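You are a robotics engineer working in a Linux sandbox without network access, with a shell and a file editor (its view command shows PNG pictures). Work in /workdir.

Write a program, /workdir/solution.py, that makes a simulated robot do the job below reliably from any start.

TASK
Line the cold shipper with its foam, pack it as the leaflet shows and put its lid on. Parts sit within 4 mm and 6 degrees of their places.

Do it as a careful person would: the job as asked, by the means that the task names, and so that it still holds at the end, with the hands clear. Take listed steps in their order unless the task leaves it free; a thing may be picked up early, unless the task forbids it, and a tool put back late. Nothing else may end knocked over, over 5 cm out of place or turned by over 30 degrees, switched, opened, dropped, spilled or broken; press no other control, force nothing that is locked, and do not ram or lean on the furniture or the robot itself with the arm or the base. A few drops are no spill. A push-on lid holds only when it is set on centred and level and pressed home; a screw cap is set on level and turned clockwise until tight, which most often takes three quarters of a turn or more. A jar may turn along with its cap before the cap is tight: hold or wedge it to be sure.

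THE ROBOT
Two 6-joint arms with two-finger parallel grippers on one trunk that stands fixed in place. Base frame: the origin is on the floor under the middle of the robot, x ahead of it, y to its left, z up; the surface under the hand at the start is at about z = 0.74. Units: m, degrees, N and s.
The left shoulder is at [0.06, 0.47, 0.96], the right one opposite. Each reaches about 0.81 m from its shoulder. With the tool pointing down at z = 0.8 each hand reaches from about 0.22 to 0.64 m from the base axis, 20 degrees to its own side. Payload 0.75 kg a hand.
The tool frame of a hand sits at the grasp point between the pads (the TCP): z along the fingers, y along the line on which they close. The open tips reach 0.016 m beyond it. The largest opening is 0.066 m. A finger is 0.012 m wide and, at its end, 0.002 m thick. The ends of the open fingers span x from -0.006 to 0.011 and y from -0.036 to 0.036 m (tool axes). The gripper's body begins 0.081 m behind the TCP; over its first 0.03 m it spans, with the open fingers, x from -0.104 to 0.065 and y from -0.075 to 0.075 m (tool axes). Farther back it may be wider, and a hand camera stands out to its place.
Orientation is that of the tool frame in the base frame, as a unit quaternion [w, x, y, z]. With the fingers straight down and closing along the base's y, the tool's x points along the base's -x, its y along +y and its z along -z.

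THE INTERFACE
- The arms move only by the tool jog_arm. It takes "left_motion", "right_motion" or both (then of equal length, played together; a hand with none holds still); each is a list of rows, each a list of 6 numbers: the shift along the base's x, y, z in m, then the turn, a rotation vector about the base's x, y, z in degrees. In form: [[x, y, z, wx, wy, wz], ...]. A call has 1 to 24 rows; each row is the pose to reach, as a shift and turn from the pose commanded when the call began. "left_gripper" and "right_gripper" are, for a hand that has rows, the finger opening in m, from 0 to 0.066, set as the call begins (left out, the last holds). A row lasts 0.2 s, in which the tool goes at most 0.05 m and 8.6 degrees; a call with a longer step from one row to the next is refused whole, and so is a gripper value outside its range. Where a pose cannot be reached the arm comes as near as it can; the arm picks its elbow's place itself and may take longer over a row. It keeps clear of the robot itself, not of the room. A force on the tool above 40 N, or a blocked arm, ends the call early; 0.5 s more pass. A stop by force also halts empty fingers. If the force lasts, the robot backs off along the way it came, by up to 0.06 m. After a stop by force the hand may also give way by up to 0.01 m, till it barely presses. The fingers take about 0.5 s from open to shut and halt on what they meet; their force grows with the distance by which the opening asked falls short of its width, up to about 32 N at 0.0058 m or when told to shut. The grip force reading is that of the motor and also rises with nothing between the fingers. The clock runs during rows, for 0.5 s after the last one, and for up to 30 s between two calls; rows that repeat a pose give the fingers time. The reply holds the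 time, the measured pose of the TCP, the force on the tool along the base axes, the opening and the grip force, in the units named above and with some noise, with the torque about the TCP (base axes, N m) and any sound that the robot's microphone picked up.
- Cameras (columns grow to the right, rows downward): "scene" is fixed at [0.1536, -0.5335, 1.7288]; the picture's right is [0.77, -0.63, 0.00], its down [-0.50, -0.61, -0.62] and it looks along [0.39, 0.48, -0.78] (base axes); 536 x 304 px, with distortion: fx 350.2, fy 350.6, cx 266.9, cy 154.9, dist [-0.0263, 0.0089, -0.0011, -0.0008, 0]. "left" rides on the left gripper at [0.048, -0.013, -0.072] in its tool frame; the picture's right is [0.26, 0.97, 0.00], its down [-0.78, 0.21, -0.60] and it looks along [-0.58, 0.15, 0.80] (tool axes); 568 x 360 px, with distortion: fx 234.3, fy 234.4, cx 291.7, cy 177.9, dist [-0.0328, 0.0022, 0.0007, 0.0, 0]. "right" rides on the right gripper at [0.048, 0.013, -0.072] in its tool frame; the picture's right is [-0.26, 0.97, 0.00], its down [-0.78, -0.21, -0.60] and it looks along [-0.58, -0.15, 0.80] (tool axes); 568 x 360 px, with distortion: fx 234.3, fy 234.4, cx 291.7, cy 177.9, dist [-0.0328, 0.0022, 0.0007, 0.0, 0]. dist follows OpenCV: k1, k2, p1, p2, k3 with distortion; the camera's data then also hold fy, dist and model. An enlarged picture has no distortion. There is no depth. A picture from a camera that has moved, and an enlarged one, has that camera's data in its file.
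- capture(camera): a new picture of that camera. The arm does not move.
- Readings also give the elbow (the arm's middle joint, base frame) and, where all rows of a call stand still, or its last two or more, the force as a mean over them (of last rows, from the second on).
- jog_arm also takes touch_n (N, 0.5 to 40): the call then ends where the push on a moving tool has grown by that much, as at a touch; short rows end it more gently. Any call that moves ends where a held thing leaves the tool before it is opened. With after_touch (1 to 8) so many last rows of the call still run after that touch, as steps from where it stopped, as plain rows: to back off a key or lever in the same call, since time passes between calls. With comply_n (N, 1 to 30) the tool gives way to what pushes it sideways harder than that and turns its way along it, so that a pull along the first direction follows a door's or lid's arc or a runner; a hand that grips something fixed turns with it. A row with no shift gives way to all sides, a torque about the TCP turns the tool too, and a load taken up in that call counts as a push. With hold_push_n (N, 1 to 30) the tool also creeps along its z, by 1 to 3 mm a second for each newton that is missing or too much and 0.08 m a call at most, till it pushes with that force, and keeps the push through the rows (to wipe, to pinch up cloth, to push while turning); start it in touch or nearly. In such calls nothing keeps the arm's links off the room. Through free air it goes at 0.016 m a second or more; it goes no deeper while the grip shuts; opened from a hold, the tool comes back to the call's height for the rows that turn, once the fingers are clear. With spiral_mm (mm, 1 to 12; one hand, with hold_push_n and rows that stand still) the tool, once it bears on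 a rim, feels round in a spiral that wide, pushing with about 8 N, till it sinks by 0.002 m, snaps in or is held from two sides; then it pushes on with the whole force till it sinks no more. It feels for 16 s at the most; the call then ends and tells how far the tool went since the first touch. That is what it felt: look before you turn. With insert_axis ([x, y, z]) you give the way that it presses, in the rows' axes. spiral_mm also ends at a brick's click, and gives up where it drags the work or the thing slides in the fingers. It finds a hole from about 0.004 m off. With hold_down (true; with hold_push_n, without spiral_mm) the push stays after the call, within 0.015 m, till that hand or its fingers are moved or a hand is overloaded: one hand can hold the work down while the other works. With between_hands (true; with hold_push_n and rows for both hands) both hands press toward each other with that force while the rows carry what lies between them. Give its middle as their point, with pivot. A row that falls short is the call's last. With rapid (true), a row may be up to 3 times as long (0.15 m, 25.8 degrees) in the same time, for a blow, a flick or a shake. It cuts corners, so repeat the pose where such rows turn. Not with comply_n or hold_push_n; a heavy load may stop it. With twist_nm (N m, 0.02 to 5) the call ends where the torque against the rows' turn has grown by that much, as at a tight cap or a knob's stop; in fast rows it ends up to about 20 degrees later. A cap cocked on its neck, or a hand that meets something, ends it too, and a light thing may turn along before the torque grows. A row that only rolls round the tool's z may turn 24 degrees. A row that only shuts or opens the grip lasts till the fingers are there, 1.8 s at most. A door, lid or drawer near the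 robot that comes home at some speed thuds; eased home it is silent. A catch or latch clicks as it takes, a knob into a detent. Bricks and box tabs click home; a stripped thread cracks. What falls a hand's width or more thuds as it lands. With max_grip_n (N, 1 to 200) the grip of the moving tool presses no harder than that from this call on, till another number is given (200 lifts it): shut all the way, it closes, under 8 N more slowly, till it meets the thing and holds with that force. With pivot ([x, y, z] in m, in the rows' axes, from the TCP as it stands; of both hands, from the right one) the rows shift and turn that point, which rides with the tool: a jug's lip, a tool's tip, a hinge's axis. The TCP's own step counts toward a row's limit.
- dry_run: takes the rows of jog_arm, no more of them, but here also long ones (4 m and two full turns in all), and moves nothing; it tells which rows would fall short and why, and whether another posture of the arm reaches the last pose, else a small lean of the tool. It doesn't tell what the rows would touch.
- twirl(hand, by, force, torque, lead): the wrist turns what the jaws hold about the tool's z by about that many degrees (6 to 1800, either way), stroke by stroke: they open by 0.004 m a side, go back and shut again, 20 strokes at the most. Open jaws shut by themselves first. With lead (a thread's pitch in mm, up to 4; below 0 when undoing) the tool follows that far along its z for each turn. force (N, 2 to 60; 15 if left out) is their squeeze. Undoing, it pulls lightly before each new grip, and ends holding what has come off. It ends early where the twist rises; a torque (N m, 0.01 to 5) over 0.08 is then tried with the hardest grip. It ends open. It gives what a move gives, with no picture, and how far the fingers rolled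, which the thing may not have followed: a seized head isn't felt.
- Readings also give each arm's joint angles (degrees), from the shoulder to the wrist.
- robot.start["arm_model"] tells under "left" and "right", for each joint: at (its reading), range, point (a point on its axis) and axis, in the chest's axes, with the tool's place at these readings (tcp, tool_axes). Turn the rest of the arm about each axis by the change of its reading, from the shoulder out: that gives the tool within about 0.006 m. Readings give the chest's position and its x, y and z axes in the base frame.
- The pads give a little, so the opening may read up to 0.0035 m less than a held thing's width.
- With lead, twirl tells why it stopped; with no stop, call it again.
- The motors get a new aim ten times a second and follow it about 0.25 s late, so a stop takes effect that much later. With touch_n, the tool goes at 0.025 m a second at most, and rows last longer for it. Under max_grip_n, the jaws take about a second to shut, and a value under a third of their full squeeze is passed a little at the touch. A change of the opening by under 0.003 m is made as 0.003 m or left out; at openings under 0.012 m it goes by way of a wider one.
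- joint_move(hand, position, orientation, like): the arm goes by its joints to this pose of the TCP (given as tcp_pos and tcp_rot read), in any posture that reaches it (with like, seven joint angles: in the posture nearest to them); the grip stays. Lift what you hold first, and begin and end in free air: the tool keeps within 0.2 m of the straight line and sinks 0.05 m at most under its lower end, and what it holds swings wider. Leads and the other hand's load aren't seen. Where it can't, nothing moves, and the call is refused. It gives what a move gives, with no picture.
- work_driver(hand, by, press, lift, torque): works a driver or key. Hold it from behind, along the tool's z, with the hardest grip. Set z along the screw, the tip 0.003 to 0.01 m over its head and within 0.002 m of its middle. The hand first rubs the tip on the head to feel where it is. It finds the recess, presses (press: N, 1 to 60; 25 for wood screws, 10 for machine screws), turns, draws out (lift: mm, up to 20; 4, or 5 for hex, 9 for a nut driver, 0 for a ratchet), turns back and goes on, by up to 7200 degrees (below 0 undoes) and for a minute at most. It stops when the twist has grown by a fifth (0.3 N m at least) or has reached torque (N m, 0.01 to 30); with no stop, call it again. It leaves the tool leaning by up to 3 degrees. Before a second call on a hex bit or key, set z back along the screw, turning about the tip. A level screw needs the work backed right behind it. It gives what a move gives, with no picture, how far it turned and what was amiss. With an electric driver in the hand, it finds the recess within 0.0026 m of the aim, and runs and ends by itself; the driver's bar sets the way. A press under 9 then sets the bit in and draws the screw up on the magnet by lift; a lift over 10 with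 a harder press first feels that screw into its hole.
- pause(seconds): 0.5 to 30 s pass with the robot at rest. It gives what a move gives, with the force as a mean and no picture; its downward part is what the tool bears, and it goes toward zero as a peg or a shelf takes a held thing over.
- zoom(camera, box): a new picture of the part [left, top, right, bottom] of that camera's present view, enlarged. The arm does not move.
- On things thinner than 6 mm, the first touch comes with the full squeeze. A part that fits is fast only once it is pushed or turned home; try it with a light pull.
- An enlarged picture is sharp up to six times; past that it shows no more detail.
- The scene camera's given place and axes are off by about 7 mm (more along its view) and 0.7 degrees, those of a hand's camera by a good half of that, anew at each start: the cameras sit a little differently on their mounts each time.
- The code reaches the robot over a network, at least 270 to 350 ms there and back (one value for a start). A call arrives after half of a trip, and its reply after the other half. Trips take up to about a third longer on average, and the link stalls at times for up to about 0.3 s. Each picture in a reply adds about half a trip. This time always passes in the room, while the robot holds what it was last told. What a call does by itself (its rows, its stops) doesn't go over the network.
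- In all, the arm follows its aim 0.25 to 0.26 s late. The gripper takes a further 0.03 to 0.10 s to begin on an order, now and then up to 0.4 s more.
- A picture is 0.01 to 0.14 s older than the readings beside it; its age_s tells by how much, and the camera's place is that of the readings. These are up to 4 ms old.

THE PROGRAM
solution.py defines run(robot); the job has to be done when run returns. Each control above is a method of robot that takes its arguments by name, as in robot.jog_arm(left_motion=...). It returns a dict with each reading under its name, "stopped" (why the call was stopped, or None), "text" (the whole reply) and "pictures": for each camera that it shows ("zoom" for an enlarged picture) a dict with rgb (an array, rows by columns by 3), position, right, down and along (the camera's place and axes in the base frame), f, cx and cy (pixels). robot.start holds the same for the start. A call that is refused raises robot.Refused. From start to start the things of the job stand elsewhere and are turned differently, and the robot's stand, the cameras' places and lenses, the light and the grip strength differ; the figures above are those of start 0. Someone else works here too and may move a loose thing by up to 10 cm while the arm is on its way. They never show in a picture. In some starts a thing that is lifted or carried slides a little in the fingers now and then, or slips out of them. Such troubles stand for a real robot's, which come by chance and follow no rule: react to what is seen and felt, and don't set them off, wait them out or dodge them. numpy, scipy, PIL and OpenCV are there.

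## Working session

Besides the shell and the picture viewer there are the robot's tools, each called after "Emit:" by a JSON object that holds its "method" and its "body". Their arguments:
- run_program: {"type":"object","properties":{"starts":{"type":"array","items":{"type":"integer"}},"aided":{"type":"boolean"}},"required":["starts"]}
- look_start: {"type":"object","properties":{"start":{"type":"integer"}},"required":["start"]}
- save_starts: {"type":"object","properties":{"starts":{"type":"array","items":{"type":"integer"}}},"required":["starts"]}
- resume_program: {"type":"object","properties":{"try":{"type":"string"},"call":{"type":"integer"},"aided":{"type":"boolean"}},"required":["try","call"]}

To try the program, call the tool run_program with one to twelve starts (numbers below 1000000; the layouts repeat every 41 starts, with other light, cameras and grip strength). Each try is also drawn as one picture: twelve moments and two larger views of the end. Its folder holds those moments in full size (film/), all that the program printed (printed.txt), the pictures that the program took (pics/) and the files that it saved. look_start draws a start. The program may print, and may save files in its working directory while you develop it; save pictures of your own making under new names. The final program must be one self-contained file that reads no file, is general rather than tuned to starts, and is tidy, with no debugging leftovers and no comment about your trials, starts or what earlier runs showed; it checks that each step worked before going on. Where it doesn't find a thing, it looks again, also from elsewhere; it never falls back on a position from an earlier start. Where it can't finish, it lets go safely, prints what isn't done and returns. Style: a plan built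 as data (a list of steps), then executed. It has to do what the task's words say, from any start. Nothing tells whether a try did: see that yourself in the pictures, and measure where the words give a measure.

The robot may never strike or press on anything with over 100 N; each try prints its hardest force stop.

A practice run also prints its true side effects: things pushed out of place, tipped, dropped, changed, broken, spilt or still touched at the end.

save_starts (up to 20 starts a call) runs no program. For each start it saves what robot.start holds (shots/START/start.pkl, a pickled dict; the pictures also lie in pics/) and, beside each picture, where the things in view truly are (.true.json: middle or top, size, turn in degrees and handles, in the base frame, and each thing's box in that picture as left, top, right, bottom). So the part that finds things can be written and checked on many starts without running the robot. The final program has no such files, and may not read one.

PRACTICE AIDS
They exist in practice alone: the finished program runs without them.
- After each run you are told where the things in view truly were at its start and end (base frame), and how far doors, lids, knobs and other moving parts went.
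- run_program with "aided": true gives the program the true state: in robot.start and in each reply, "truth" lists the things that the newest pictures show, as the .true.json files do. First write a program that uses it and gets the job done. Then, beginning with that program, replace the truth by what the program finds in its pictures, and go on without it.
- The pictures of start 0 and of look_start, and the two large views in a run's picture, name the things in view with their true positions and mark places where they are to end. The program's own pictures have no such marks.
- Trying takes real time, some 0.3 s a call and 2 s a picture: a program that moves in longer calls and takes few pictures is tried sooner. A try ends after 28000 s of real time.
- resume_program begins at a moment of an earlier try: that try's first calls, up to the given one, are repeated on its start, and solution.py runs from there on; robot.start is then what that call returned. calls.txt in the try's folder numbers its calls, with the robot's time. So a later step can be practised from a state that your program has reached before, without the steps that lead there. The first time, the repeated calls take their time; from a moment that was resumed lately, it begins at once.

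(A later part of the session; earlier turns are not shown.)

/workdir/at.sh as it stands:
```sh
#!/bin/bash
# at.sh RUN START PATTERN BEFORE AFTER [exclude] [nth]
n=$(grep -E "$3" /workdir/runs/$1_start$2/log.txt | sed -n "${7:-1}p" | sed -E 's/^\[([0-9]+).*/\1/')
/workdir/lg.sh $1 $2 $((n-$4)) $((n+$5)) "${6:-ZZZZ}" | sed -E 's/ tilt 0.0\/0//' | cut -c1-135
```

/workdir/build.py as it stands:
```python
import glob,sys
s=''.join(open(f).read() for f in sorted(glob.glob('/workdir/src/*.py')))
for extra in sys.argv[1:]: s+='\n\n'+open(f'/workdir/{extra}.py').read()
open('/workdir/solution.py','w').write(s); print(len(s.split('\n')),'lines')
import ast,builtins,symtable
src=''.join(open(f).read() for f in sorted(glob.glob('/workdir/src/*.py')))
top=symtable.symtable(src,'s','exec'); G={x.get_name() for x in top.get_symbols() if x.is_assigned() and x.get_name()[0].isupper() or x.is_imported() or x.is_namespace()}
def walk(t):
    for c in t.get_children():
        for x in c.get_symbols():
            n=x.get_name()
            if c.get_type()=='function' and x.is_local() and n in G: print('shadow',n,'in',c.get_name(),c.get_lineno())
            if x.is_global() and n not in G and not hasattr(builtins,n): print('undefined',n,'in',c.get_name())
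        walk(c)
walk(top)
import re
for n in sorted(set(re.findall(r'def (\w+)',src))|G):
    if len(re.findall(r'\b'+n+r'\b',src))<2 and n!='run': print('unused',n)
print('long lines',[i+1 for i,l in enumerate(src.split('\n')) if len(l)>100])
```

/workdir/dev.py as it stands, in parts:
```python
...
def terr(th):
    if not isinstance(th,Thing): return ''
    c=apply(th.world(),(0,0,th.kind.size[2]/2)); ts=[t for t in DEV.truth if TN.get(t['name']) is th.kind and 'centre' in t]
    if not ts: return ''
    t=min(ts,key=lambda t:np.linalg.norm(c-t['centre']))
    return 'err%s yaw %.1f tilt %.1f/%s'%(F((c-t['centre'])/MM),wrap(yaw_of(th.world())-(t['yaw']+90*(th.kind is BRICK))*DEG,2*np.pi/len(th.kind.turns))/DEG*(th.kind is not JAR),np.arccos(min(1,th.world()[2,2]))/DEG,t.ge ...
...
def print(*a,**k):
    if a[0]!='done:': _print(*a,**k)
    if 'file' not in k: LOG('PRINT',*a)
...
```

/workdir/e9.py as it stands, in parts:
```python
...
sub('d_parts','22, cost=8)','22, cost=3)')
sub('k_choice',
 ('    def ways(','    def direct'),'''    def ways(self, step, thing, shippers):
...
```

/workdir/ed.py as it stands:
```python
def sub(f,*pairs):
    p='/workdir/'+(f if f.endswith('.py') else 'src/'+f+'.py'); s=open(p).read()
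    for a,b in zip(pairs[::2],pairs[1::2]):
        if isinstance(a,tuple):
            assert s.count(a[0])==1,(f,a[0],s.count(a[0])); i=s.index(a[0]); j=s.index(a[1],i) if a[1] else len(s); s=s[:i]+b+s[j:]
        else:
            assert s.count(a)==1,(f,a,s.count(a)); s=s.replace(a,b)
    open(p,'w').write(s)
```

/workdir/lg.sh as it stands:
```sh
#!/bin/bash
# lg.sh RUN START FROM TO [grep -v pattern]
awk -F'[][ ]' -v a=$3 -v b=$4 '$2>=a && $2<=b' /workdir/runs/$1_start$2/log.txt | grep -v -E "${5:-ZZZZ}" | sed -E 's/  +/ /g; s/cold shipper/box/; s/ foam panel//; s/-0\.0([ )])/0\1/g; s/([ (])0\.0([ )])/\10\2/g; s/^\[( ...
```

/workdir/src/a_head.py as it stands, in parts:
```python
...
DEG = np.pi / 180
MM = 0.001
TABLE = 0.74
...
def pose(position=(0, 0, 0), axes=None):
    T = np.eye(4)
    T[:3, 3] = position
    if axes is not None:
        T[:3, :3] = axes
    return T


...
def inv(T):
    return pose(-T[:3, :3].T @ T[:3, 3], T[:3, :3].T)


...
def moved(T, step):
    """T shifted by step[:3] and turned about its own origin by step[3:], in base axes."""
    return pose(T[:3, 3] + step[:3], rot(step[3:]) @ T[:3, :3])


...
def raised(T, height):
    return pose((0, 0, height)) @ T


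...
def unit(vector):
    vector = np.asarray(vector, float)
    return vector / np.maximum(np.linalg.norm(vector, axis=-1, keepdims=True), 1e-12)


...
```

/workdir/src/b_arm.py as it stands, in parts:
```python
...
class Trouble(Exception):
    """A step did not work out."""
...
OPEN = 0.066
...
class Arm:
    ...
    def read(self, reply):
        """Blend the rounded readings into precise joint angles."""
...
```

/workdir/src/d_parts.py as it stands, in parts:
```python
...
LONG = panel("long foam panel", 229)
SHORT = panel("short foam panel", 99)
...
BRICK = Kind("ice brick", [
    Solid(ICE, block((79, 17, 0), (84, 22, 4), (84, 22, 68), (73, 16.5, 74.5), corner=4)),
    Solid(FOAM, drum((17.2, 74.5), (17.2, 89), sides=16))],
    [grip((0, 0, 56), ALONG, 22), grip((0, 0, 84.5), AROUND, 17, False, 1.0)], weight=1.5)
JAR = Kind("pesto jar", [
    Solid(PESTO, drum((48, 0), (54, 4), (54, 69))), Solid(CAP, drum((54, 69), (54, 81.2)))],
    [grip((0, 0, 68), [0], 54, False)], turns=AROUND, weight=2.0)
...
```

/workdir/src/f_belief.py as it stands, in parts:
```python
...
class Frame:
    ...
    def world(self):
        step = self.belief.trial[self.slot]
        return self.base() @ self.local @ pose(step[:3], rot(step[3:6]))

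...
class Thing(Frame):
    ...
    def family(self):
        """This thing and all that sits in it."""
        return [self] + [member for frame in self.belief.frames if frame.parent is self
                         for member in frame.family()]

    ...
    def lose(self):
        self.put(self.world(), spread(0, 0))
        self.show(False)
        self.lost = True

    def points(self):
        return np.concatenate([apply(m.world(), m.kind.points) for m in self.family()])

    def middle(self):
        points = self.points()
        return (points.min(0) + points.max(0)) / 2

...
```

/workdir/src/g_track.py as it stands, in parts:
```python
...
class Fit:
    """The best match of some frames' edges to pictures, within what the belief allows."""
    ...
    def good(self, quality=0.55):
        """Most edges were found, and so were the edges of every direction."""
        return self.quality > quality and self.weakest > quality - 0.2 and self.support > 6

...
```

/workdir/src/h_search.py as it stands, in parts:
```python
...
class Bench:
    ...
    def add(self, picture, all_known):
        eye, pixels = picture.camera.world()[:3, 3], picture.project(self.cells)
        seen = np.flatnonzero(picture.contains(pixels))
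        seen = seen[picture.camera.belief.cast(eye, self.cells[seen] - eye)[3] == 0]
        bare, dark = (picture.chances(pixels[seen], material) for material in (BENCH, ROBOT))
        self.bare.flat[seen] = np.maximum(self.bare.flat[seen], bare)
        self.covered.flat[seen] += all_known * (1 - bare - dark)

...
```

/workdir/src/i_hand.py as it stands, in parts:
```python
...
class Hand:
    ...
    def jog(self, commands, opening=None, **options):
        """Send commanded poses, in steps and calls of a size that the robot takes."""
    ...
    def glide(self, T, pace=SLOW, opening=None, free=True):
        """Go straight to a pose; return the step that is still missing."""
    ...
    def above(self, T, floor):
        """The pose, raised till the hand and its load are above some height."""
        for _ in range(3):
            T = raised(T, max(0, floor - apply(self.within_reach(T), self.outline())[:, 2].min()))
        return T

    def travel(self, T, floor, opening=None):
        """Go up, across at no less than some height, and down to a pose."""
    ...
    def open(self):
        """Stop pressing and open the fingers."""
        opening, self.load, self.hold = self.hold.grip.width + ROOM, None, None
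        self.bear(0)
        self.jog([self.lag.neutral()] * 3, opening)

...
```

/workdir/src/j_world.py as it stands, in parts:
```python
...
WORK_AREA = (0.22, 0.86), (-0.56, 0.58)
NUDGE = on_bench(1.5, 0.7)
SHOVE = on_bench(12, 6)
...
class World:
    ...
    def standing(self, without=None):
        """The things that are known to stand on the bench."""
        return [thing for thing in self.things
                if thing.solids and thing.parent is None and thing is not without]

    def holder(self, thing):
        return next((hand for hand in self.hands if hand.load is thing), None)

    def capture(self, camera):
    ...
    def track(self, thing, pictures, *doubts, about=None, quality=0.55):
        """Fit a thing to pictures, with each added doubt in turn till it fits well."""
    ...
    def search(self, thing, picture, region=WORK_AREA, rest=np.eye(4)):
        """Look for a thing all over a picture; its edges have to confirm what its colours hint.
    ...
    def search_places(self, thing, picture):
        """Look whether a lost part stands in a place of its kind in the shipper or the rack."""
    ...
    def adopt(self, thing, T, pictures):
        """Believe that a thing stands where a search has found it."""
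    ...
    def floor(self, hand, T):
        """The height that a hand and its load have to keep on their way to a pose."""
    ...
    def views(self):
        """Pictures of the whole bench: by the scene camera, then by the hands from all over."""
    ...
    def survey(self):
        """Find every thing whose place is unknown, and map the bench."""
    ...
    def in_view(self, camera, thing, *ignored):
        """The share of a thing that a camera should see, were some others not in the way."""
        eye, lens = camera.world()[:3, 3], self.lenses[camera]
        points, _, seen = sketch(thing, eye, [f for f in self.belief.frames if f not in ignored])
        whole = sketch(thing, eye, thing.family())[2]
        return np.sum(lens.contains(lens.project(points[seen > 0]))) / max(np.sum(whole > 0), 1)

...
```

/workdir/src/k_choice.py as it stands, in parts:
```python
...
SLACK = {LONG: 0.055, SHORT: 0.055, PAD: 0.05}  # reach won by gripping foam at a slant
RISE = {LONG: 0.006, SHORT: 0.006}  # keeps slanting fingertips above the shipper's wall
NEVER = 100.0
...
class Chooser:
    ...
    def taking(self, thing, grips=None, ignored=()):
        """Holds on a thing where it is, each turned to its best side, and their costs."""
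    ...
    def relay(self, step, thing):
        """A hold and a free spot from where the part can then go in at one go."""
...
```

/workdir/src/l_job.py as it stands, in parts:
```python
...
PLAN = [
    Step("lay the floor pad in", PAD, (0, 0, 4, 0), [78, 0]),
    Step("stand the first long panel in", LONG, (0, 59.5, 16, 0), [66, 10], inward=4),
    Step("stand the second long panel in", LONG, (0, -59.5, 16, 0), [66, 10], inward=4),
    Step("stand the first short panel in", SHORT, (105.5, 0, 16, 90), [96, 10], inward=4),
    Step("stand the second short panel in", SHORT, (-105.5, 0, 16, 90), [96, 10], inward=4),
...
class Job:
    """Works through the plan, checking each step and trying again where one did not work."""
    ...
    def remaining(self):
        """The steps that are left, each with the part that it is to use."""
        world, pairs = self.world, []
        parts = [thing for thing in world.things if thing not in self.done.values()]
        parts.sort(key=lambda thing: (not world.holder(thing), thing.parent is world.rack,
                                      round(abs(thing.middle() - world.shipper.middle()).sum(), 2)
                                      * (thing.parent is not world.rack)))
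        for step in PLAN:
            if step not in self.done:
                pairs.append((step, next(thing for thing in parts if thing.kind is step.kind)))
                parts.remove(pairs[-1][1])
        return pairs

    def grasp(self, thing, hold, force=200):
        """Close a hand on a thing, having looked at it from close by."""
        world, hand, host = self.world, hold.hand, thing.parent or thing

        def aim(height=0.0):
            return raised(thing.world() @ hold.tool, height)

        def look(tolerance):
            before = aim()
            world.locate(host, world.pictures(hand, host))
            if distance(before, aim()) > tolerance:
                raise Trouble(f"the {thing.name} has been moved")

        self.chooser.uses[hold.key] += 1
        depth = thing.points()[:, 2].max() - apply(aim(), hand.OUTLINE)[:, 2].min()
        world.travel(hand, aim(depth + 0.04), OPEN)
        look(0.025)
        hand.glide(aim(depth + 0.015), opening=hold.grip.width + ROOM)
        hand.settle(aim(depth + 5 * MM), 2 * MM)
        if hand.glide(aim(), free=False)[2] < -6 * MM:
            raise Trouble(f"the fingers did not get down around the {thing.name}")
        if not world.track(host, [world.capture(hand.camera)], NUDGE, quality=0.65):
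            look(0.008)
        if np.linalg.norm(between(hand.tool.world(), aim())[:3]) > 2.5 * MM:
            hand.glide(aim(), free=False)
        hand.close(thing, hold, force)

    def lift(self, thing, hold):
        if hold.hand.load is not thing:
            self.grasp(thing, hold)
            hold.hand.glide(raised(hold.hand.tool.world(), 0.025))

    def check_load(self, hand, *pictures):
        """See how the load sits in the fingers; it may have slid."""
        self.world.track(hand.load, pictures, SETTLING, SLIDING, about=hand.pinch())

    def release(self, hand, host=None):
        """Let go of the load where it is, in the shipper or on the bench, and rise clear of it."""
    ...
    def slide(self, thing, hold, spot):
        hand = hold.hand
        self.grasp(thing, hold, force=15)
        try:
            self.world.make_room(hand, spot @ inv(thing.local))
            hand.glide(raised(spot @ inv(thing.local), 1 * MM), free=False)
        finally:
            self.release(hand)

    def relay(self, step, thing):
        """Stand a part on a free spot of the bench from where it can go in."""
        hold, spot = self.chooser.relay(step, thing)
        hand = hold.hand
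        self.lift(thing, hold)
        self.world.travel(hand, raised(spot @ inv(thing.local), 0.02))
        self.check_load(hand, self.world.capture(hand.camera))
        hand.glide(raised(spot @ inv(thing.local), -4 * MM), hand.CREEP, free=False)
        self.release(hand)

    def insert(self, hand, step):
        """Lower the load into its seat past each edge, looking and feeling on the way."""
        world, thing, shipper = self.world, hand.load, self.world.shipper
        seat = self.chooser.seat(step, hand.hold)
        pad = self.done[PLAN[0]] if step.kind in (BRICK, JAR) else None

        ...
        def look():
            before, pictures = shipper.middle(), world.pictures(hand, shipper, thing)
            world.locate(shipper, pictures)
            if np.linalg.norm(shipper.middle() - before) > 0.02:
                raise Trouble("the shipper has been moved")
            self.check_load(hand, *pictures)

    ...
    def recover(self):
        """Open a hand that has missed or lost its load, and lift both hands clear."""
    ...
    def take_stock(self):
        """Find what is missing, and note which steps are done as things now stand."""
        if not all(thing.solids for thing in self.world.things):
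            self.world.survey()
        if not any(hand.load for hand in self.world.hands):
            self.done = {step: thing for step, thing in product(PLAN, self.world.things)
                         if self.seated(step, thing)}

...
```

View /tmp/m.png

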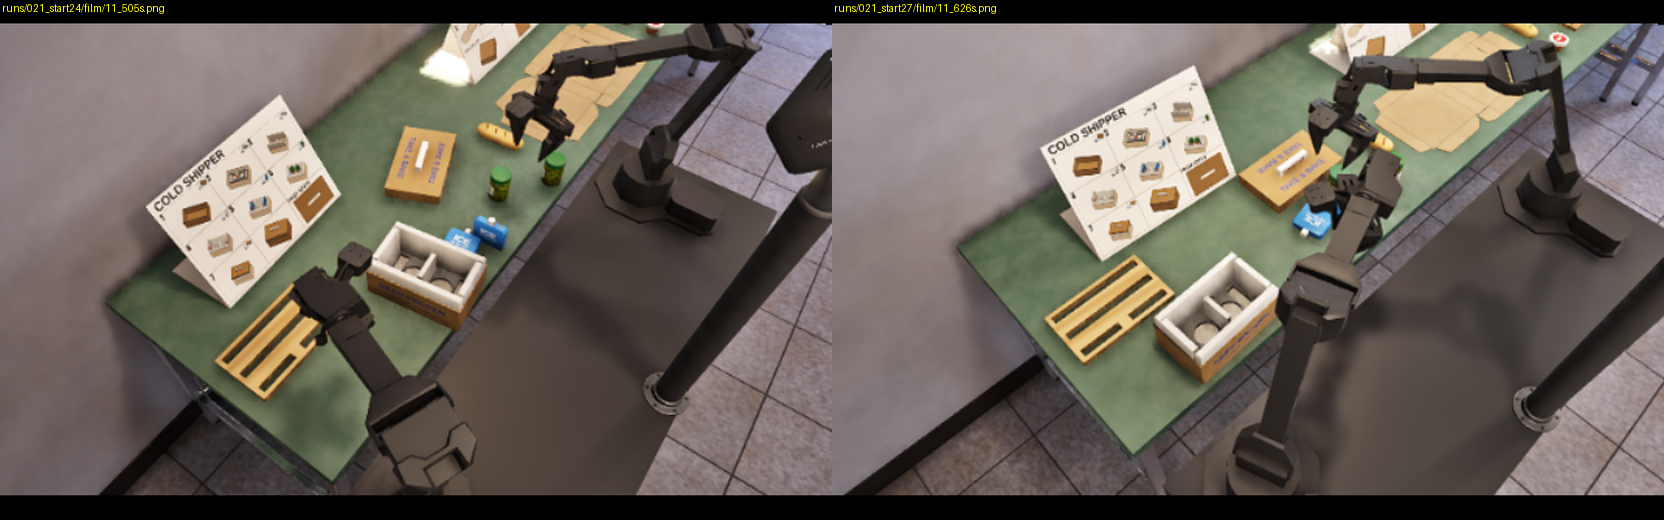

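```bash
cd /workdir && python3 - <<'E'
from ed import sub
sub('k_choice','''RISE = {LONG: 0.006, SHORT: 0.006}  # keeps slanting fingertips above the shipper's wall''','''RISE = {LONG: 0.006, SHORT: 0.006, BRICK: 0.006}  # keeps slanting fingertips from going deeper''')
sub('l_job','''        parts.sort(key=lambda thing: (not world.holder(thing), thing.parent is world.rack,
                                      round(abs(thing.middle() - world.shipper.middle()).sum(), 2)
                                      * (thing.parent is not world.rack)))
''','''
        def turn(thing):
            racked, lying = thing.parent is world.rack, thing.world()[2, 2] < 0.7
            away = round(abs(thing.middle() - world.shipper.middle()).sum(), 2)
            return not world.holder(thing), lying, racked, 0 if racked else away

        parts.sort(key=turn)
''')
E
cat > tip.py <<'E'
# ---- dev: tip a part over, then stand it up again
def _run(robot):
    job=Job(robot); w=job.world; job.take_stock()
    s=next(s for s in range(30) if pickle.load(open(f'/workdir/shots/{s}/start.pkl','rb'))['left_tcp_pos']==robot.start['left_tcp_pos'])
    kind,tilt={22:(JAR,80),10:(JAR,-80),24:(BRICK,-40),27:(BRICK,40),12:(BRICK,40),3:(BRICK,-40),16:(BRICK,40)}[s]
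    step=next(p for p in PLAN if p.kind is kind)
    thing=max((t for t in w.things if t.kind is kind),key=lambda t:t.middle()[0])
    holds,c=job.chooser.taking(thing); hold=holds[c.argmin()]; hand=hold.hand; job.lift(thing,hold)
    T=thing.world(); axis=T[:3,0] if kind is not JAR else hand.tool.world()[:3,0]*[1,1,0]
    hand.glide(raised(hand.tool.world(),0.04*(kind is JAR)))
    try: hand.glide(moved(hand.tool.world(),np.r_[0,0,0,unit(axis)*tilt*DEG]),0.02)
    except Trouble as e: print(e)
    hand.load=None; hand.jog([hand.arm.command]*4,OPEN)
    if kind is JAR: hand.glide(hand.tool.world()@pose((0,0,-0.04)))
    hand.glide(raised(hand.tool.world(),0.1)); hand.jog([hand.arm.command]*3,0); hand.load=thing
    for k in range(4):
        try:
            job.recover(); job.take_stock(); print('up',round(thing.world()[2,2],2),terr(thing))
            if thing.world()[2,2]>0.9 and not w.holder(thing): break
            job.relay(step,thing)
        except Trouble as e: print('trouble',e)
E
python3 build.py dev tip
```

```text
2097 lines
long lines []
```

Emit:
{"method": "run_program", "body": {"starts": [22,27,16], "aided": true}}

```text
start 22: the program ran to its end; ended at 69 s after 32 calls; force stops 0; side effects: none; picture: runs/022_start22/film.png
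truly, at the start (base frame, m): cold shipper middle [0.445, 0.029, 0.781], turned 180.0 degrees; foam floor pad middle [0.339, 0.234, 0.784], turned -92.0 degrees; long foam panel middle [0.59, 0.33, 0.788], turned -90.0 degrees; short foam panel middle [0.48, 0.394, 0.788], turned -90.0 degrees; ice brick middle [0.363, -0.163, 0.784], turned -98.0 degrees; frozen pesto jar middle [0.373, -0.32, 0.781], turned -88.0 degrees; long foam panel middle [0.535, 0.33, 0.788], turned -90.0 degrees; short foam panel middle [0.48, 0.266, 0.788], turned -90.0 degrees; ice brick middle [0.351, -0.217, 0.784], turned -86.0 degrees; frozen pesto jar middle [0.334, -0.464, 0.781], turned 87.0 degrees; shipper lid middle [0.538, -0.247, 0.768], turned -114.0 degrees
truly, at the end (base frame, m): cold shipper middle [0.445, 0.029, 0.781], turned 180.0 degrees; foam floor pad middle [0.339, 0.234, 0.784], turned -92.0 degrees; long foam panel middle [0.59, 0.33, 0.788], turned -90.0 degrees; short foam panel middle [0.48, 0.394, 0.788], turned -90.0 degrees; ice brick middle [0.363, -0.163, 0.784], turned -98.0 degrees; frozen pesto jar middle [0.371, -0.361, 0.781], turned -85.0 degrees; long foam panel middle [0.535, 0.33, 0.788], turned -90.0 degrees; short foam panel middle [0.48, 0.266, 0.788], turned -90.0 degrees; ice brick middle [0.351, -0.217, 0.784], turned -86.0 degrees; frozen pesto jar middle [0.334, -0.464, 0.781], turned 87.0 degrees; shipper lid middle [0.538, -0.247, 0.768], turned -114.0 degrees; frozen sausage stromboli middle [0.475, -0.508, 0.756], turned -87.0 degrees; brown pizza box lid flap middle [0.43, -0.592, 0.741], turned to 0.0 degrees (shut 90.0, open 0.0)
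truly, parts that move: brown pizza box lid flap turns from 90 (shut) to 0 (open) degrees: 0 at the start, 0 to 0 on the way, 0 at the end; brown pizza box left lid wing turns from 90 (shut) to 0 (open) degrees: 0 at the start, 0 to 0 on the way, 0 at the end; brown pizza box lid turns from 90 (shut) to 0 (open) degrees: -0 at the start, -0 to -0 on the way, -0 at the end; brown pizza box left back ear turns from 90 (shut) to 0 (open) degrees: 0 at the start, 0 to 0 on the way, 0 at the end; brown pizza box back wall turns from 90 (shut) to 0 (open) degrees: -0 at the start, -0 to -0 on the way, -0 at the end; brown pizza box right lid wing turns from 90 (shut) to 0 (open) degrees: 0 at the start, 0 to 0 on the way, 0 at the end
  File "solution.py", line 2090, in _run   File "solution.py", line 1119, in glide   File "solution.py", line 1102, in line   File "solution.py", line 1097, in joints <run_path>.Trouble: the right hand cannot reach [ 0.376 -0.273  0.996] 
calls 32 pics 17 clock 69 real 53 cpu 11

start 27: the program ran to its end; ended at 113 s after 50 calls; force stops 0; side effects: none; picture: runs/022_start27/film.png
truly, at the start (base frame, m): cold shipper middle [0.438, 0.153, 0.781], turned 52.0 degrees; foam floor pad middle [0.405, 0.442, 0.784], turned -89.0 degrees; long foam panel middle [0.64, 0.43, 0.788], turned -90.0 degrees; short foam panel middle [0.53, 0.494, 0.788], turned -90.0 degrees; ice brick middle [0.426, -0.058, 0.784], turned -96.0 degrees; frozen pesto jar middle [0.398, -0.33, 0.781], turned -134.0 degrees; long foam panel middle [0.585, 0.43, 0.788], turned -90.0 degrees; short foam panel middle [0.53, 0.366, 0.788], turned -90.0 degrees; ice brick middle [0.396, -0.112, 0.784], turned -89.0 degrees; frozen pesto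 jar middle [0.463, -0.198, 0.781], turned -179.0 degrees; shipper lid middle [0.59, -0.16, 0.768], turned -90.0 degrees
truly, at the end (base frame, m): cold shipper middle [0.439, 0.173, 0.781], turned 52.0 degrees; foam floor pad middle [0.405, 0.442, 0.784], turned -89.0 degrees; long foam panel middle [0.64, 0.43, 0.788], turned -90.0 degrees; short foam panel middle [0.53, 0.494, 0.788], turned -90.0 degrees; ice brick middle [0.424, -0.008, 0.751], turned 69.0 degrees; frozen pesto jar middle [0.398, -0.33, 0.781], turned -134.0 degrees; long foam panel middle [0.585, 0.43, 0.788], turned -90.0 degrees; short foam panel middle [0.53, 0.366, 0.788], turned -90.0 degrees; ice brick middle [0.397, -0.112, 0.784], turned -89.0 degrees; frozen pesto jar middle [0.463, -0.198, 0.781], turned -179.0 degrees; shipper lid middle [0.59, -0.16, 0.768], turned -90.0 degrees; frozen sausage stromboli middle [0.525, -0.408, 0.756], turned -87.0 degrees
truly, parts that move: brown pizza box lid flap turns from 90 (shut) to 0 (open) degrees: 0 at the start, 0 to 0 on the way, 0 at the end; brown pizza box left lid wing turns from 90 (shut) to 0 (open) degrees: 0 at the start, 0 to 0 on the way, 0 at the end; brown pizza box lid turns from 90 (shut) to 0 (open) degrees: -0 at the start, -0 to -0 on the way, -0 at the end; brown pizza box left back ear turns from 90 (shut) to 0 (open) degrees: 0 at the start, 0 to 0 on the way, 0 at the end; brown pizza box left side turns from 90 (shut) to 0 (open) degrees: 0 at the start, 0 to 0 on the way, 0 at the end; brown pizza box back wall turns from 90 (shut) to 0 (open) degrees: -0 at the start, -0 to -0 on the way, -0 at the end; brown pizza box right lid wing turns from 90 (shut) to 0 (open) degrees: 0 at the start, 0 to 0 on the way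, 0 at the end
up 1.0 err(-31.2 -8.7 33.5) yaw -89.1 tilt 0.0/90
calls 50 pics 24 clock 112 real 82 cpu 19

start 16: the program ran to its end; ended at 121 s after 53 calls; force stops 0; side effects: none; picture: runs/022_start16/film.png
truly, at the start (base frame, m): cold shipper middle [0.458, 0.01, 0.781], turned 25.0 degrees; foam floor pad middle [0.342, 0.26, 0.784], turned -91.0 degrees; long foam panel middle [0.59, 0.28, 0.788], turned -90.0 degrees; short foam panel middle [0.48, 0.344, 0.788], turned -90.0 degrees; ice brick middle [0.448, -0.156, 0.784], turned -122.0 degrees; frozen pesto jar middle [0.339, -0.369, 0.781], turned -60.0 degrees; long foam panel middle [0.535, 0.28, 0.788], turned -90.0 degrees; short foam panel middle [0.48, 0.216, 0.788], turned -90.0 degrees; ice brick middle [0.307, -0.191, 0.784], turned -75.0 degrees; frozen pesto jar middle [0.391, -0.477, 0.781], turned 63.0 degrees; shipper lid middle [0.692, -0.282, 0.768], turned 169.0 degrees
truly, at the end (base frame, m): cold shipper middle [0.458, 0.01, 0.781], turned 25.0 degrees; foam floor pad middle [0.342, 0.26, 0.784], turned -91.0 degrees; long foam panel middle [0.59, 0.28, 0.788], turned -90.0 degrees; short foam panel middle [0.48, 0.344, 0.788], turned -90.0 degrees; ice brick middle [0.454, -0.152, 0.751], turned 58.0 degrees; frozen pesto jar middle [0.339, -0.369, 0.781], turned -60.0 degrees; long foam panel middle [0.535, 0.28, 0.788], turned -90.0 degrees; short foam panel middle [0.48, 0.216, 0.788], turned -90.0 degrees; ice brick middle [0.307, -0.191, 0.784], turned -75.0 degrees; frozen pesto jar middle [0.391, -0.477, 0.781], turned 63.0 degrees; shipper lid middle [0.692, -0.282, 0.768], turned 169.0 degrees
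truly, parts that move: brown pizza box lid flap turns from 90 (shut) to 0 (open) degrees: 0 at the start, 0 to 0 on the way, 0 at the end; brown pizza box left lid wing turns from 90 (shut) to 0 (open) degrees: 0 at the start, 0 to 0 on the way, 0 at the end; brown pizza box left back ear turns from 90 (shut) to 0 (open) degrees: 0 at the start, 0 to 0 on the way, 0 at the end; brown pizza box lid turns from 90 (shut) to 0 (open) degrees: -0 at the start, -0 to -0 on the way, -0 at the end
up 0.0 err(1.0 -35.6 -33.0) yaw -89.9 tilt 90.0/0
trouble there is no spot to set the ice brick down on
up 0.0 err(1.0 -35.6 -33.0) yaw -89.9 tilt 90.0/0
trouble there is no spot to set the ice brick down on
up 0.0 err(1.0 -35.6 -33.0) yaw -89.9 tilt 90.0/0
trouble there is no spot to set the ice brick down on
up 0.0 err(1.0 -35.6 -33.0) yaw -89.9 tilt 90.0/0
trouble there is no spot to set the ice brick down on
calls 53 pics 25 clock 120 real 91 cpu 25
```

```bash
cd /workdir && ./lg.sh 022 16 30 60 "glide|mem|fit (box|rack|foam|ship|pesto)" | sed -E 's/ d\(.*err/ err/' | cut -c1-110 | grep -v BAD | head -24
```

```text
44 fit box [s17] q0.97 w0.97 s36 z1.9 err(-3.6 -5.9 0) yaw 0.2 tilt 0.0/0
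44 fit ice brick [s17] q0.74 w0.74 s11 z0.8 err(-4.1 -6.4 0.5) yaw -0.1 tilt 0.0/0
47 search ice brick 17 none
49 fit box [l21] q0.98 w0.95 s32 z1.4 err(-3.6 -5.2 0) yaw 0.2 tilt 0.0/0
49 fit ice brick [l21] q1.00 w1.00 s7 z0.4 err(-4.5 -5.9 0.5) yaw -0.1 tilt 0.0/0
50 search ice brick 21 none
51 fit ice brick [l23] q0.76 w0.76 s12 z0.6 err(2.0 -34.8 -33.0) yaw -89.8 tilt 90.0/0
51 search ice brick 21 (0.352 -0.214) -75
51 fit ice brick [l23] q0.81 w0.81 s15 z0.0 err(1.0 -35.6 -33.0) yaw -89.9 tilt 90.0/0
53 fit box [r24] q0.93 w0.87 s35 z0.8 err(-3.5 -5.1 0) yaw 0.2 tilt 0.0/0
53 fit ice brick [r24] q0.93 w0.88 s26 z2.4 err(-4.3 -5.7 0.5) yaw -0.1 tilt 0.0/0
53 PRINT up 0 err(1.0 -35.6 -33.0) yaw -89.9 tilt 90.0/0
53 PRINT trouble there is no spot to set the ice brick down on
53 PRINT up 0 err(1.0 -35.6 -33.0) yaw -89.9 tilt 90.0/0
53 PRINT trouble there is no spot to set the ice brick down on
53 PRINT up 0 err(1.0 -35.6 -33.0) yaw -89.9 tilt 90.0/0
53 PRINT trouble there is no spot to set the ice brick down on
53 PRINT up 0 err(1.0 -35.6 -33.0) yaw -89.9 tilt 90.0/0
53 PRINT trouble there is no spot to set the ice brick down on
53 PRINT calls 53 pics 25 clock 120 real 91 cpu 25
```

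```bash
cd /workdir && python3 - <<'E'
from ed import sub
sub('j_world',('    def search(self, thing, picture, region','        belief, heading'),'''    def search(self, thing, picture, rests, region=WORK_AREA):
        """The likeliest pose of a thing in a picture with a closer picture of it, or None."""
        found = [find for rest in rests for find in self.finds(thing, picture, rest, region)]
        return max(found, key=lambda find: find[0])[1:] if found else None

    def finds(self, thing, picture, rest, region):
        """Poses that colours hint at and edges confirm. The belief stays as it was."""
''','found.append((fit.quality, len(found), thing.world(), closer))','found.append((fit.quality, thing.world(), closer))',
'        return max(found)[2:] if found else None\n','        return found\n',
'self.search(thing, self.capture(camera), region, rest)','self.search(thing, self.capture(camera), [rest], region)',
('    def survey(self):','    def in_view'),'''    def survey(self):
        """Find every thing whose place is unknown, and map the bench.

        What was lost may lie on its side, so it has to be seen from two places."""
        unsure = set()
        for count, picture in enumerate(self.views()):
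            for thing in self.standing():
                if self.track(thing, [picture], quality=0.7):
                    unsure.discard(thing)
                elif thing in unsure and self.refutes(picture, thing):
                    thing.lose()
            absent = set()
            for thing in self.things:
                if thing.solids or thing.parent or thing.kind in absent:
                    continue
                if self.search_places(thing, picture):
                    unsure.discard(thing)
                elif found := self.search(thing, picture, thing.kind.rests[:1 + thing.lost]):
                    self.adopt(thing, *found)
                    unsure |= {thing} if thing.lost else set()
                else:
                    absent.add(thing.kind)
            missing = sorted({thing.name for thing in self.things if not thing.solids})
            self.bench.add(picture, not missing)
            if not missing and not unsure and count >= 2:
                break
        if missing:
            raise Trouble("not found: " + ", ".join(missing))

    def refutes(self, picture, thing):
        """Whether a picture should show a thing well and does not."""
        return (self.in_view(picture.camera, thing) > 0.5
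                and not Fit(self.belief, thing.family(), [picture]).good())

''')
E
sed -i 's/    if kind is JAR: hand.glide(hand.tool.world()@pose((0,0,-0.04)))//; s/hand.glide(raised(hand.tool.world(),0.1)); hand.jog/hand.glide(pose(hand.tool.world()[:3,3]+(0,0,.1),(T@hold.tool)[:3,:3])); hand.jog/' tip.py; grep -E "glide" runs/022_start22/log.txt | tail -4 | cut -c1-140; python3 build.py dev tip
```

```text
[29 60]  glide r (377 -317 880) by (0 0 40) miss (0.4 -0.0 0.4 -0.0 0.1 -0.0) F (-1 -2 -7) w53.1
[30 64]  glide r (376 -317 879) by (0 0 0) miss (0.1 -4.6 -8.6 -0.4 0.7 -0.5) F (-5 -4 15) w53.1
[32 69]  glide r (375 -273 895) by (-1 39 7) miss (-0.2 0.4 -1.1 0.2 0.2 0.1) F (-5 -8 2) w66.1
[32 69] PRINT   File "solution.py", line 2090, in _run   File "solution.py", line 1119, in glide   File "solution.py", line 1102, in line   
2111 lines
long lines []
```

Emit:
{"method": "run_program", "body": {"starts": [12,16], "aided": true}}

```text
start 12: the program ran to its end; ended at 156 s after 71 calls; force stops 0; side effects: none; picture: runs/023_start12/film.png
truly, at the start (base frame, m): cold shipper middle [0.567, 0.098, 0.781], turned 30.0 degrees; foam floor pad middle [0.403, 0.392, 0.784], turned -82.0 degrees; long foam panel middle [0.64, 0.38, 0.788], turned -90.0 degrees; short foam panel middle [0.53, 0.444, 0.788], turned -90.0 degrees; ice brick middle [0.455, -0.094, 0.784], turned -65.0 degrees; frozen pesto jar middle [0.406, -0.244, 0.781], turned 9.0 degrees; long foam panel middle [0.585, 0.38, 0.788], turned -90.0 degrees; short foam panel middle [0.53, 0.316, 0.788], turned -90.0 degrees; ice brick middle [0.375, -0.166, 0.784], turned -88.0 degrees; frozen pesto jar middle [0.421, -0.361, 0.781], turned 110.0 degrees;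 shipper lid middle [0.603, -0.24, 0.768], turned -97.0 degrees
truly, at the end (base frame, m): cold shipper middle [0.567, 0.098, 0.781], turned 30.0 degrees; foam floor pad middle [0.403, 0.392, 0.784], turned -82.0 degrees; long foam panel middle [0.64, 0.38, 0.788], turned -90.0 degrees; short foam panel middle [0.53, 0.444, 0.788], turned -90.0 degrees; ice brick middle [0.43, -0.068, 0.784], turned -31.0 degrees; frozen pesto jar middle [0.406, -0.244, 0.781], turned 9.0 degrees; long foam panel middle [0.585, 0.38, 0.788], turned -90.0 degrees; short foam panel middle [0.53, 0.316, 0.788], turned -90.0 degrees; ice brick middle [0.375, -0.166, 0.784], turned -88.0 degrees; frozen pesto jar middle [0.421, -0.361, 0.781], turned 110.0 degrees; shipper lid middle [0.603, -0.24, 0.768], turned -97.0 degrees; frozen sausage stromboli middle [0.525, -0.458, 0.756], turned -87.0 degrees
truly, parts that move: brown pizza box lid flap turns from 90 (shut) to 0 (open) degrees: 0 at the start, 0 to 0 on the way, 0 at the end; brown pizza box left lid wing turns from 90 (shut) to 0 (open) degrees: 0 at the start, 0 to 0 on the way, 0 at the end; brown pizza box lid turns from 90 (shut) to 0 (open) degrees: -0 at the start, -0 to -0 on the way, -0 at the end; brown pizza box back wall turns from 90 (shut) to 0 (open) degrees: -0 at the start, -0 to -0 on the way, -0 at the end; brown pizza box right lid wing turns from 90 (shut) to 0 (open) degrees: 0 at the start, 0 to 0 on the way, 0 at the end
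up -0.0 err(8.9 -3.4 0.0) yaw -0.0 tilt 90.0/90
up 1.0 err(11.6 0.9 0.5) yaw -0.2 tilt 0.0/0
calls 71 pics 30 clock 155 real 113 cpu 26

start 16: the program ran to its end; ended at 178 s after 76 calls; force stops 0; side effects: none; picture: runs/023_start16/film.png
truly, at the start (base frame, m): cold shipper middle [0.458, 0.01, 0.781], turned 25.0 degrees; foam floor pad middle [0.342, 0.26, 0.784], turned -91.0 degrees; long foam panel middle [0.59, 0.28, 0.788], turned -90.0 degrees; short foam panel middle [0.48, 0.344, 0.788], turned -90.0 degrees; ice brick middle [0.448, -0.156, 0.784], turned -122.0 degrees; frozen pesto jar middle [0.339, -0.369, 0.781], turned -60.0 degrees; long foam panel middle [0.535, 0.28, 0.788], turned -90.0 degrees; short foam panel middle [0.48, 0.216, 0.788], turned -90.0 degrees; ice brick middle [0.307, -0.191, 0.784], turned -75.0 degrees; frozen pesto jar middle [0.391, -0.477, 0.781], turned 63.0 degrees; shipper lid middle [0.692, -0.282, 0.768], turned 169.0 degrees
truly, at the end (base frame, m): cold shipper middle [0.381, 0.018, 0.781], turned 26.0 degrees; foam floor pad middle [0.342, 0.26, 0.784], turned -91.0 degrees; long foam panel middle [0.59, 0.28, 0.788], turned -90.0 degrees; short foam panel middle [0.48, 0.344, 0.788], turned -90.0 degrees; ice brick middle [0.475, -0.148, 0.784], turned 118.0 degrees; frozen pesto jar middle [0.339, -0.369, 0.781], turned -60.0 degrees; long foam panel middle [0.535, 0.28, 0.788], turned -90.0 degrees; short foam panel middle [0.48, 0.216, 0.788], turned -90.0 degrees; ice brick middle [0.307, -0.191, 0.784], turned -75.0 degrees; frozen pesto jar middle [0.391, -0.477, 0.781], turned 63.0 degrees; shipper lid middle [0.692, -0.282, 0.768], turned 169.0 degrees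; cold shipper leaflet middle [0.789, 0.076, 0.873], turned -88.0 degrees; frozen sausage stromboli middle [0.475, -0.558, 0.756], turned -87.0 degrees
truly, parts that move: brown pizza box lid flap turns from 90 (shut) to 0 (open) degrees: 0 at the start, 0 to 0 on the way, 0 at the end; brown pizza box left lid wing turns from 90 (shut) to 0 (open) degrees: 0 at the start, 0 to 0 on the way, 0 at the end; brown pizza box left back ear turns from 90 (shut) to 0 (open) degrees: 0 at the start, 0 to 0 on the way, 0 at the end; brown pizza box lid turns from 90 (shut) to 0 (open) degrees: -0 at the start, -0 to -0 on the way, -0 at the end
up -0.0 err(-5.3 -3.7 0.0) yaw -0.2 tilt 90.0/90
up 1.0 err(-4.3 -4.9 0.5) yaw 0.2 tilt 0.0/0
calls 76 pics 31 clock 176 real 125 cpu 22
```

```bash
cd /workdir && python3 - <<'E'
from ed import sub
sub('j_world','''                and not Fit(self.belief, thing.family(), [picture]).good())

''','''                and Fit(self.belief, thing.family(), [picture]).quality < 0.5)

    def review(self):
        """Check that the things on the bench still stand where they did."""
        pictures = [self.capture(camera) for camera in self.lenses]
        for thing in self.standing(self.rack):
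            before = thing.middle()
            if not self.track(thing, pictures, NUDGE, SHOVE, quality=0.72):
                if any(self.refutes(picture, thing) for picture in pictures):
                    thing.lose()
            if not thing.solids or np.linalg.norm(thing.middle() - before) > 0.015:
                raise Trouble(f"the {thing.name} has been moved")

''')
sub('l_job','''        look(0.025)
''','''        look(0.025)
        world.review()
''',('''        hold, spot = self.chooser.relay(step, thing)''','''        self.release(hand)

    def insert'''),'''        hold, spot = self.chooser.relay(step, thing)
        world, hand = self.world, hold.hand

        def aim(height):
            return raised(spot @ inv(thing.local), height)

        self.lift(thing, hold)
        world.travel(hand, hand.above(aim(0.02), world.floor(hand, aim(0))))
        world.review()
        for height, pace in (0.02, hand.FAST), (-4 * MM, hand.CREEP):
            self.check_load(hand, world.capture(hand.camera))
            hand.glide(aim(height), pace, free=height > 0)
''')
s=open('tip.py').read()
s=s.replace("hold=holds[c.argmin()];","c=c+(kind is JAR)*20*np.array([abs(h.key[-1]-50*DEG)>.01 for h in holds]); hold=holds[c.argmin()];").replace("hand.tool.world()[:3,0]*[1,1,0]","hand.tool.world()[:3,1]").replace("0.04*(kind is JAR)","0.0").replace("22:(JAR,80),10:(JAR,-80)","22:(JAR,80),10:(JAR,80)")
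s=s.replace("    hand.load=None; hand.jog","    if kind is JAR: hand.glide(raised(hand.tool.world(),TABLE+0.008-thing.points()[:,2].min()),free=False)\n    hand.load=None; hand.jog").replace("pose(hand.tool.world()[:3,3]+(0,0,.1),(T@hold.tool)[:3,:3])","raised(hand.tool.world(),.1)")
open('tip.py','w').write(s)
E
python3 build.py dev tip
```

```text
2130 lines
long lines []
```

Emit:
{"method": "run_program", "body": {"starts": [22,10], "aided": true}}

```text
start 22: the program ran to its end; ended at 117 s after 53 calls; force stops 0; side effects: none; picture: runs/024_start22/film.png
truly, at the start (base frame, m): cold shipper middle [0.445, 0.029, 0.781], turned 180.0 degrees; foam floor pad middle [0.339, 0.234, 0.784], turned -92.0 degrees; long foam panel middle [0.59, 0.33, 0.788], turned -90.0 degrees; short foam panel middle [0.48, 0.394, 0.788], turned -90.0 degrees; ice brick middle [0.363, -0.163, 0.784], turned -98.0 degrees; frozen pesto jar middle [0.373, -0.32, 0.781], turned -88.0 degrees; long foam panel middle [0.535, 0.33, 0.788], turned -90.0 degrees; short foam panel middle [0.48, 0.266, 0.788], turned -90.0 degrees; ice brick middle [0.351, -0.217, 0.784], turned -86.0 degrees; frozen pesto jar middle [0.334, -0.464, 0.781], turned 87.0 degrees; shipper lid middle [0.538, -0.247, 0.768], turned -114.0 degrees
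truly, at the end (base frame, m): cold shipper middle [0.445, 0.029, 0.781], turned 180.0 degrees; foam floor pad middle [0.339, 0.234, 0.784], turned -92.0 degrees; long foam panel middle [0.59, 0.33, 0.788], turned -90.0 degrees; short foam panel middle [0.48, 0.394, 0.788], turned -90.0 degrees; ice brick middle [0.363, -0.163, 0.784], turned -98.0 degrees; frozen pesto jar middle [0.385, -0.352, 0.767], turned -164.0 degrees; long foam panel middle [0.535, 0.33, 0.788], turned -90.0 degrees; short foam panel middle [0.48, 0.266, 0.788], turned -90.0 degrees; ice brick middle [0.351, -0.217, 0.784], turned -86.0 degrees; frozen pesto jar middle [0.334, -0.464, 0.781], turned 87.0 degrees; shipper lid middle [0.538, -0.247, 0.768], turned -114.0 degrees
truly, parts that move: brown pizza box lid flap turns from 90 (shut) to 0 (open) degrees: 0 at the start, 0 to 0 on the way, 0 at the end; brown pizza box left lid wing turns from 90 (shut) to 0 (open) degrees: 0 at the start, 0 to 0 on the way, 0 at the end; brown pizza box lid turns from 90 (shut) to 0 (open) degrees: -0 at the start, -0 to -0 on the way, -0 at the end; brown pizza box left back ear turns from 90 (shut) to 0 (open) degrees: 0 at the start, 0 to 0 on the way, 0 at the end; brown pizza box back wall turns from 90 (shut) to 0 (open) degrees: -0 at the start, -0 to -0 on the way, -0 at the end; brown pizza box right lid wing turns from 90 (shut) to 0 (open) degrees: 0 at the start, 0 to 0 on the way, 0 at the end; brown pizza box left side turns from 90 (shut) to 0 (open) degrees: 0 at the start, 0 to 0 on the way, 0 at the end
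up -0.0 err(4.4 -0.2 0.0) yaw 0.0 tilt 90.0/90
trouble there is no spot to set the pesto jar down on
up -0.0 err(4.4 -0.2 0.0) yaw 0.0 tilt 90.0/90
trouble there is no spot to set the pesto jar down on
up -0.0 err(4.4 -0.2 0.0) yaw 0.0 tilt 90.0/90
trouble there is no spot to set the pesto jar down on
up -0.0 err(4.4 -0.2 0.0) yaw 0.0 tilt 90.0/90
trouble there is no spot to set the pesto jar down on
calls 53 pics 25 clock 116 real 86 cpu 26

start 10: the program ran to its end; ended at 196 s after 104 calls; force stops 0; side effects: ship jar is still touched; picture: runs/024_start10/film.png
truly, at the start (base frame, m): cold shipper middle [0.409, 0.047, 0.781], turned -62.0 degrees; foam floor pad middle [0.372, 0.346, 0.784], turned -89.0 degrees; long foam panel middle [0.59, 0.33, 0.788], turned -90.0 degrees; short foam panel middle [0.48, 0.394, 0.788], turned -90.0 degrees; ice brick middle [0.304, -0.14, 0.784], turned -74.0 degrees; frozen pesto jar middle [0.336, -0.28, 0.781], turned -148.0 degrees; long foam panel middle [0.535, 0.33, 0.788], turned -90.0 degrees; short foam panel middle [0.48, 0.266, 0.788], turned -90.0 degrees; ice brick middle [0.328, -0.203, 0.784], turned -95.0 degrees; frozen pesto jar middle [0.356, -0.408, 0.781], turned 38.0 degrees; shipper lid middle [0.561, -0.304, 0.768], turned -117.0 degrees
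truly, at the end (base frame, m): cold shipper middle [0.409, 0.047, 0.781], turned -62.0 degrees; foam floor pad middle [0.372, 0.346, 0.784], turned -89.0 degrees; long foam panel middle [0.59, 0.33, 0.788], turned -90.0 degrees; short foam panel middle [0.48, 0.394, 0.788], turned -90.0 degrees; ice brick middle [0.304, -0.14, 0.784], turned -74.0 degrees; frozen pesto jar middle [0.336, -0.28, 0.781], turned -148.0 degrees; long foam panel middle [0.535, 0.33, 0.788], turned -90.0 degrees; short foam panel middle [0.48, 0.266, 0.788], turned -90.0 degrees; ice brick middle [0.328, -0.203, 0.784], turned -95.0 degrees; frozen pesto jar middle [0.278, -0.006, 0.835], turned -94.0 degrees; shipper lid middle [0.561, -0.304, 0.768], turned -117.0 degrees
truly, parts that move: brown pizza box lid flap turns from 90 (shut) to 0 (open) degrees: 0 at the start, 0 to 0 on the way, 0 at the end; brown pizza box left lid wing turns from 90 (shut) to 0 (open) degrees: 0 at the start, 0 to 0 on the way, 0 at the end; brown pizza box lid turns from 90 (shut) to 0 (open) degrees: -0 at the start, -0 to -0 on the way, -0 at the end; brown pizza box left back ear turns from 90 (shut) to 0 (open) degrees: 0 at the start, 0 to 0 on the way, 0 at the end; brown pizza box back wall turns from 90 (shut) to 0 (open) degrees: -0 at the start, -0 to -0 on the way, -0 at the end; brown pizza box right lid wing turns from 90 (shut) to 0 (open) degrees: 0 at the start, 0 to 0 on the way, 0 at the end; brown pizza box left side turns from 90 (shut) to 0 (open) degrees: 0 at the start, 0 to 0 on the way, 0 at the end
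up 0.0 err(1.2 -1.8 -0.0) yaw 0.0 tilt 90.0/90
trouble the right hand fell short
up 1.0 err(3.3 1.9 83.8) yaw 0.0 tilt 0.7/1
trouble the right hand fell short
up 1.0 err(0.7 1.7 -4.9) yaw 0.0 tilt 0.1/2
trouble the right hand fell short
up 1.0 err(3.9 -0.3 -4.4) yaw 0.0 tilt 0.2/1
trouble the right hand fell short
calls 104 pics 48 clock 196 real 152 cpu 28
```

```bash
cd /workdir && ./at.sh 024 10 "fell short" 9 1 "fit|mem" 1;  ./at.sh 024 10 "fell short" 3 1 "fit|mem" 2; grep GRASP runs/024_start10/log.txt; ./lg.sh 024 10 22 28 "mem|glide" | sed -E 's/ d\(.*err/ err/' | cut -c1-100 | tail -9
```

```text
72 glide r (270 -47 923) by (-78 366 40) miss (2.2 -1.0 1.3 -0.3 0.2 -0.7) F (1 -12 2) w52.4
76 REL est(23.7 -166.3 151.8) yaw 16.5 tilt 0.2 true(24.0 -167.9 155.0) yaw 43 tilt 2
77 glide r (270 -47 832) by (3 3 -91) miss (-0.6 -0.8 -2.9 0.2 0.4 0.1) F (-1 -11 6) w52.4
78 REL est(22.7 -161.6 63.5) yaw 16.3 tilt 0.4 true(22.7 -163.9 67.0) yaw 43 tilt 1
79 TEXT jog_arm ["right hand out of reach, approached as far as the arm can: row 4 (row 4: the arm would meet the robots body; short by
80 PRINT trouble the right hand fell short
81 glide r (273 -45 924) by (0 0 89) miss (-0.3 -0.3 1.1 0.1 0.1 0.1) F (-0 -1 -6) w52.4
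81 PRINT up 1.0 err(3.3 1.9 83.8) yaw 0 tilt 0.7/1
86 REL est(24.6 -162.4 153.6) yaw 16.3 tilt 0.3 true(23.6 -164.3 157.0) yaw 43 tilt 2
87 TEXT jog_arm ["right hand out of reach, approached as far as the arm can: row 5 (row 5: the arm would meet the robots body; short by
88 PRINT trouble the right hand fell short
89 glide r (271 -47 923) by (0 0 75) miss (-0.3 -0.3 -0.5 -0.1 0 -0.2) F (-0 -1 -6) w52.4
89 PRINT up 1.0 err(0.7 1.7 -4.9) yaw 0 tilt 0.1/2
[19 44] GRASP pesto jar right (0.351 -0.415 0.815) head 81 lean 50 w54
[55 116] GRASP pesto jar right (0.348 -0.414 0.774) head 81 lean 22 w54
23 fit pesto jar [r14, s15] q0.98 w0.96 s82 z2.4 err(1.9 0.1 -0.4) yaw 0 tilt 0.0/0
26 fit box [s16, l17, r18] q0.97 w0.95 s102 z4.7 err(-0.5 -0.4 0) yaw 0.5 tilt 0.0/0
26 fit foam floor pad [s16, l17, r18] q0.89 w0.87 s74 z2.4 err(-2.3 0 0.0) yaw -0.3 tilt 0.0/0
26 fit shipper lid [s16, l17, r18] q0.98 w0.98 s77 z2.8 err(1.4 -0.3 0) yaw 0.3 tilt 0.0/0
26 fit ice brick [s16, l17, r18] q0.96 w0.94 s29 z0.7 err(-0.2 -1.0 0.5) yaw 0.1 tilt 0.0/0
26 fit ice brick [s16, l17, r18] q0.96 w0.93 s35 z1.1 err(-0.9 -1.4 0.5) yaw 0.4 tilt 0.0/0
26 fit pesto jar [s16, l17, r18] q0.96 w0.93 s54 z1.5 err(2.3 0.1 -0.4) yaw 0 tilt 0.0/0
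26 fit pesto jar [s16, l17, r18] q0.97 w0.96 s64 z2.6 err(0.6 0 -0.4) yaw 0 tilt 0.0/0
```

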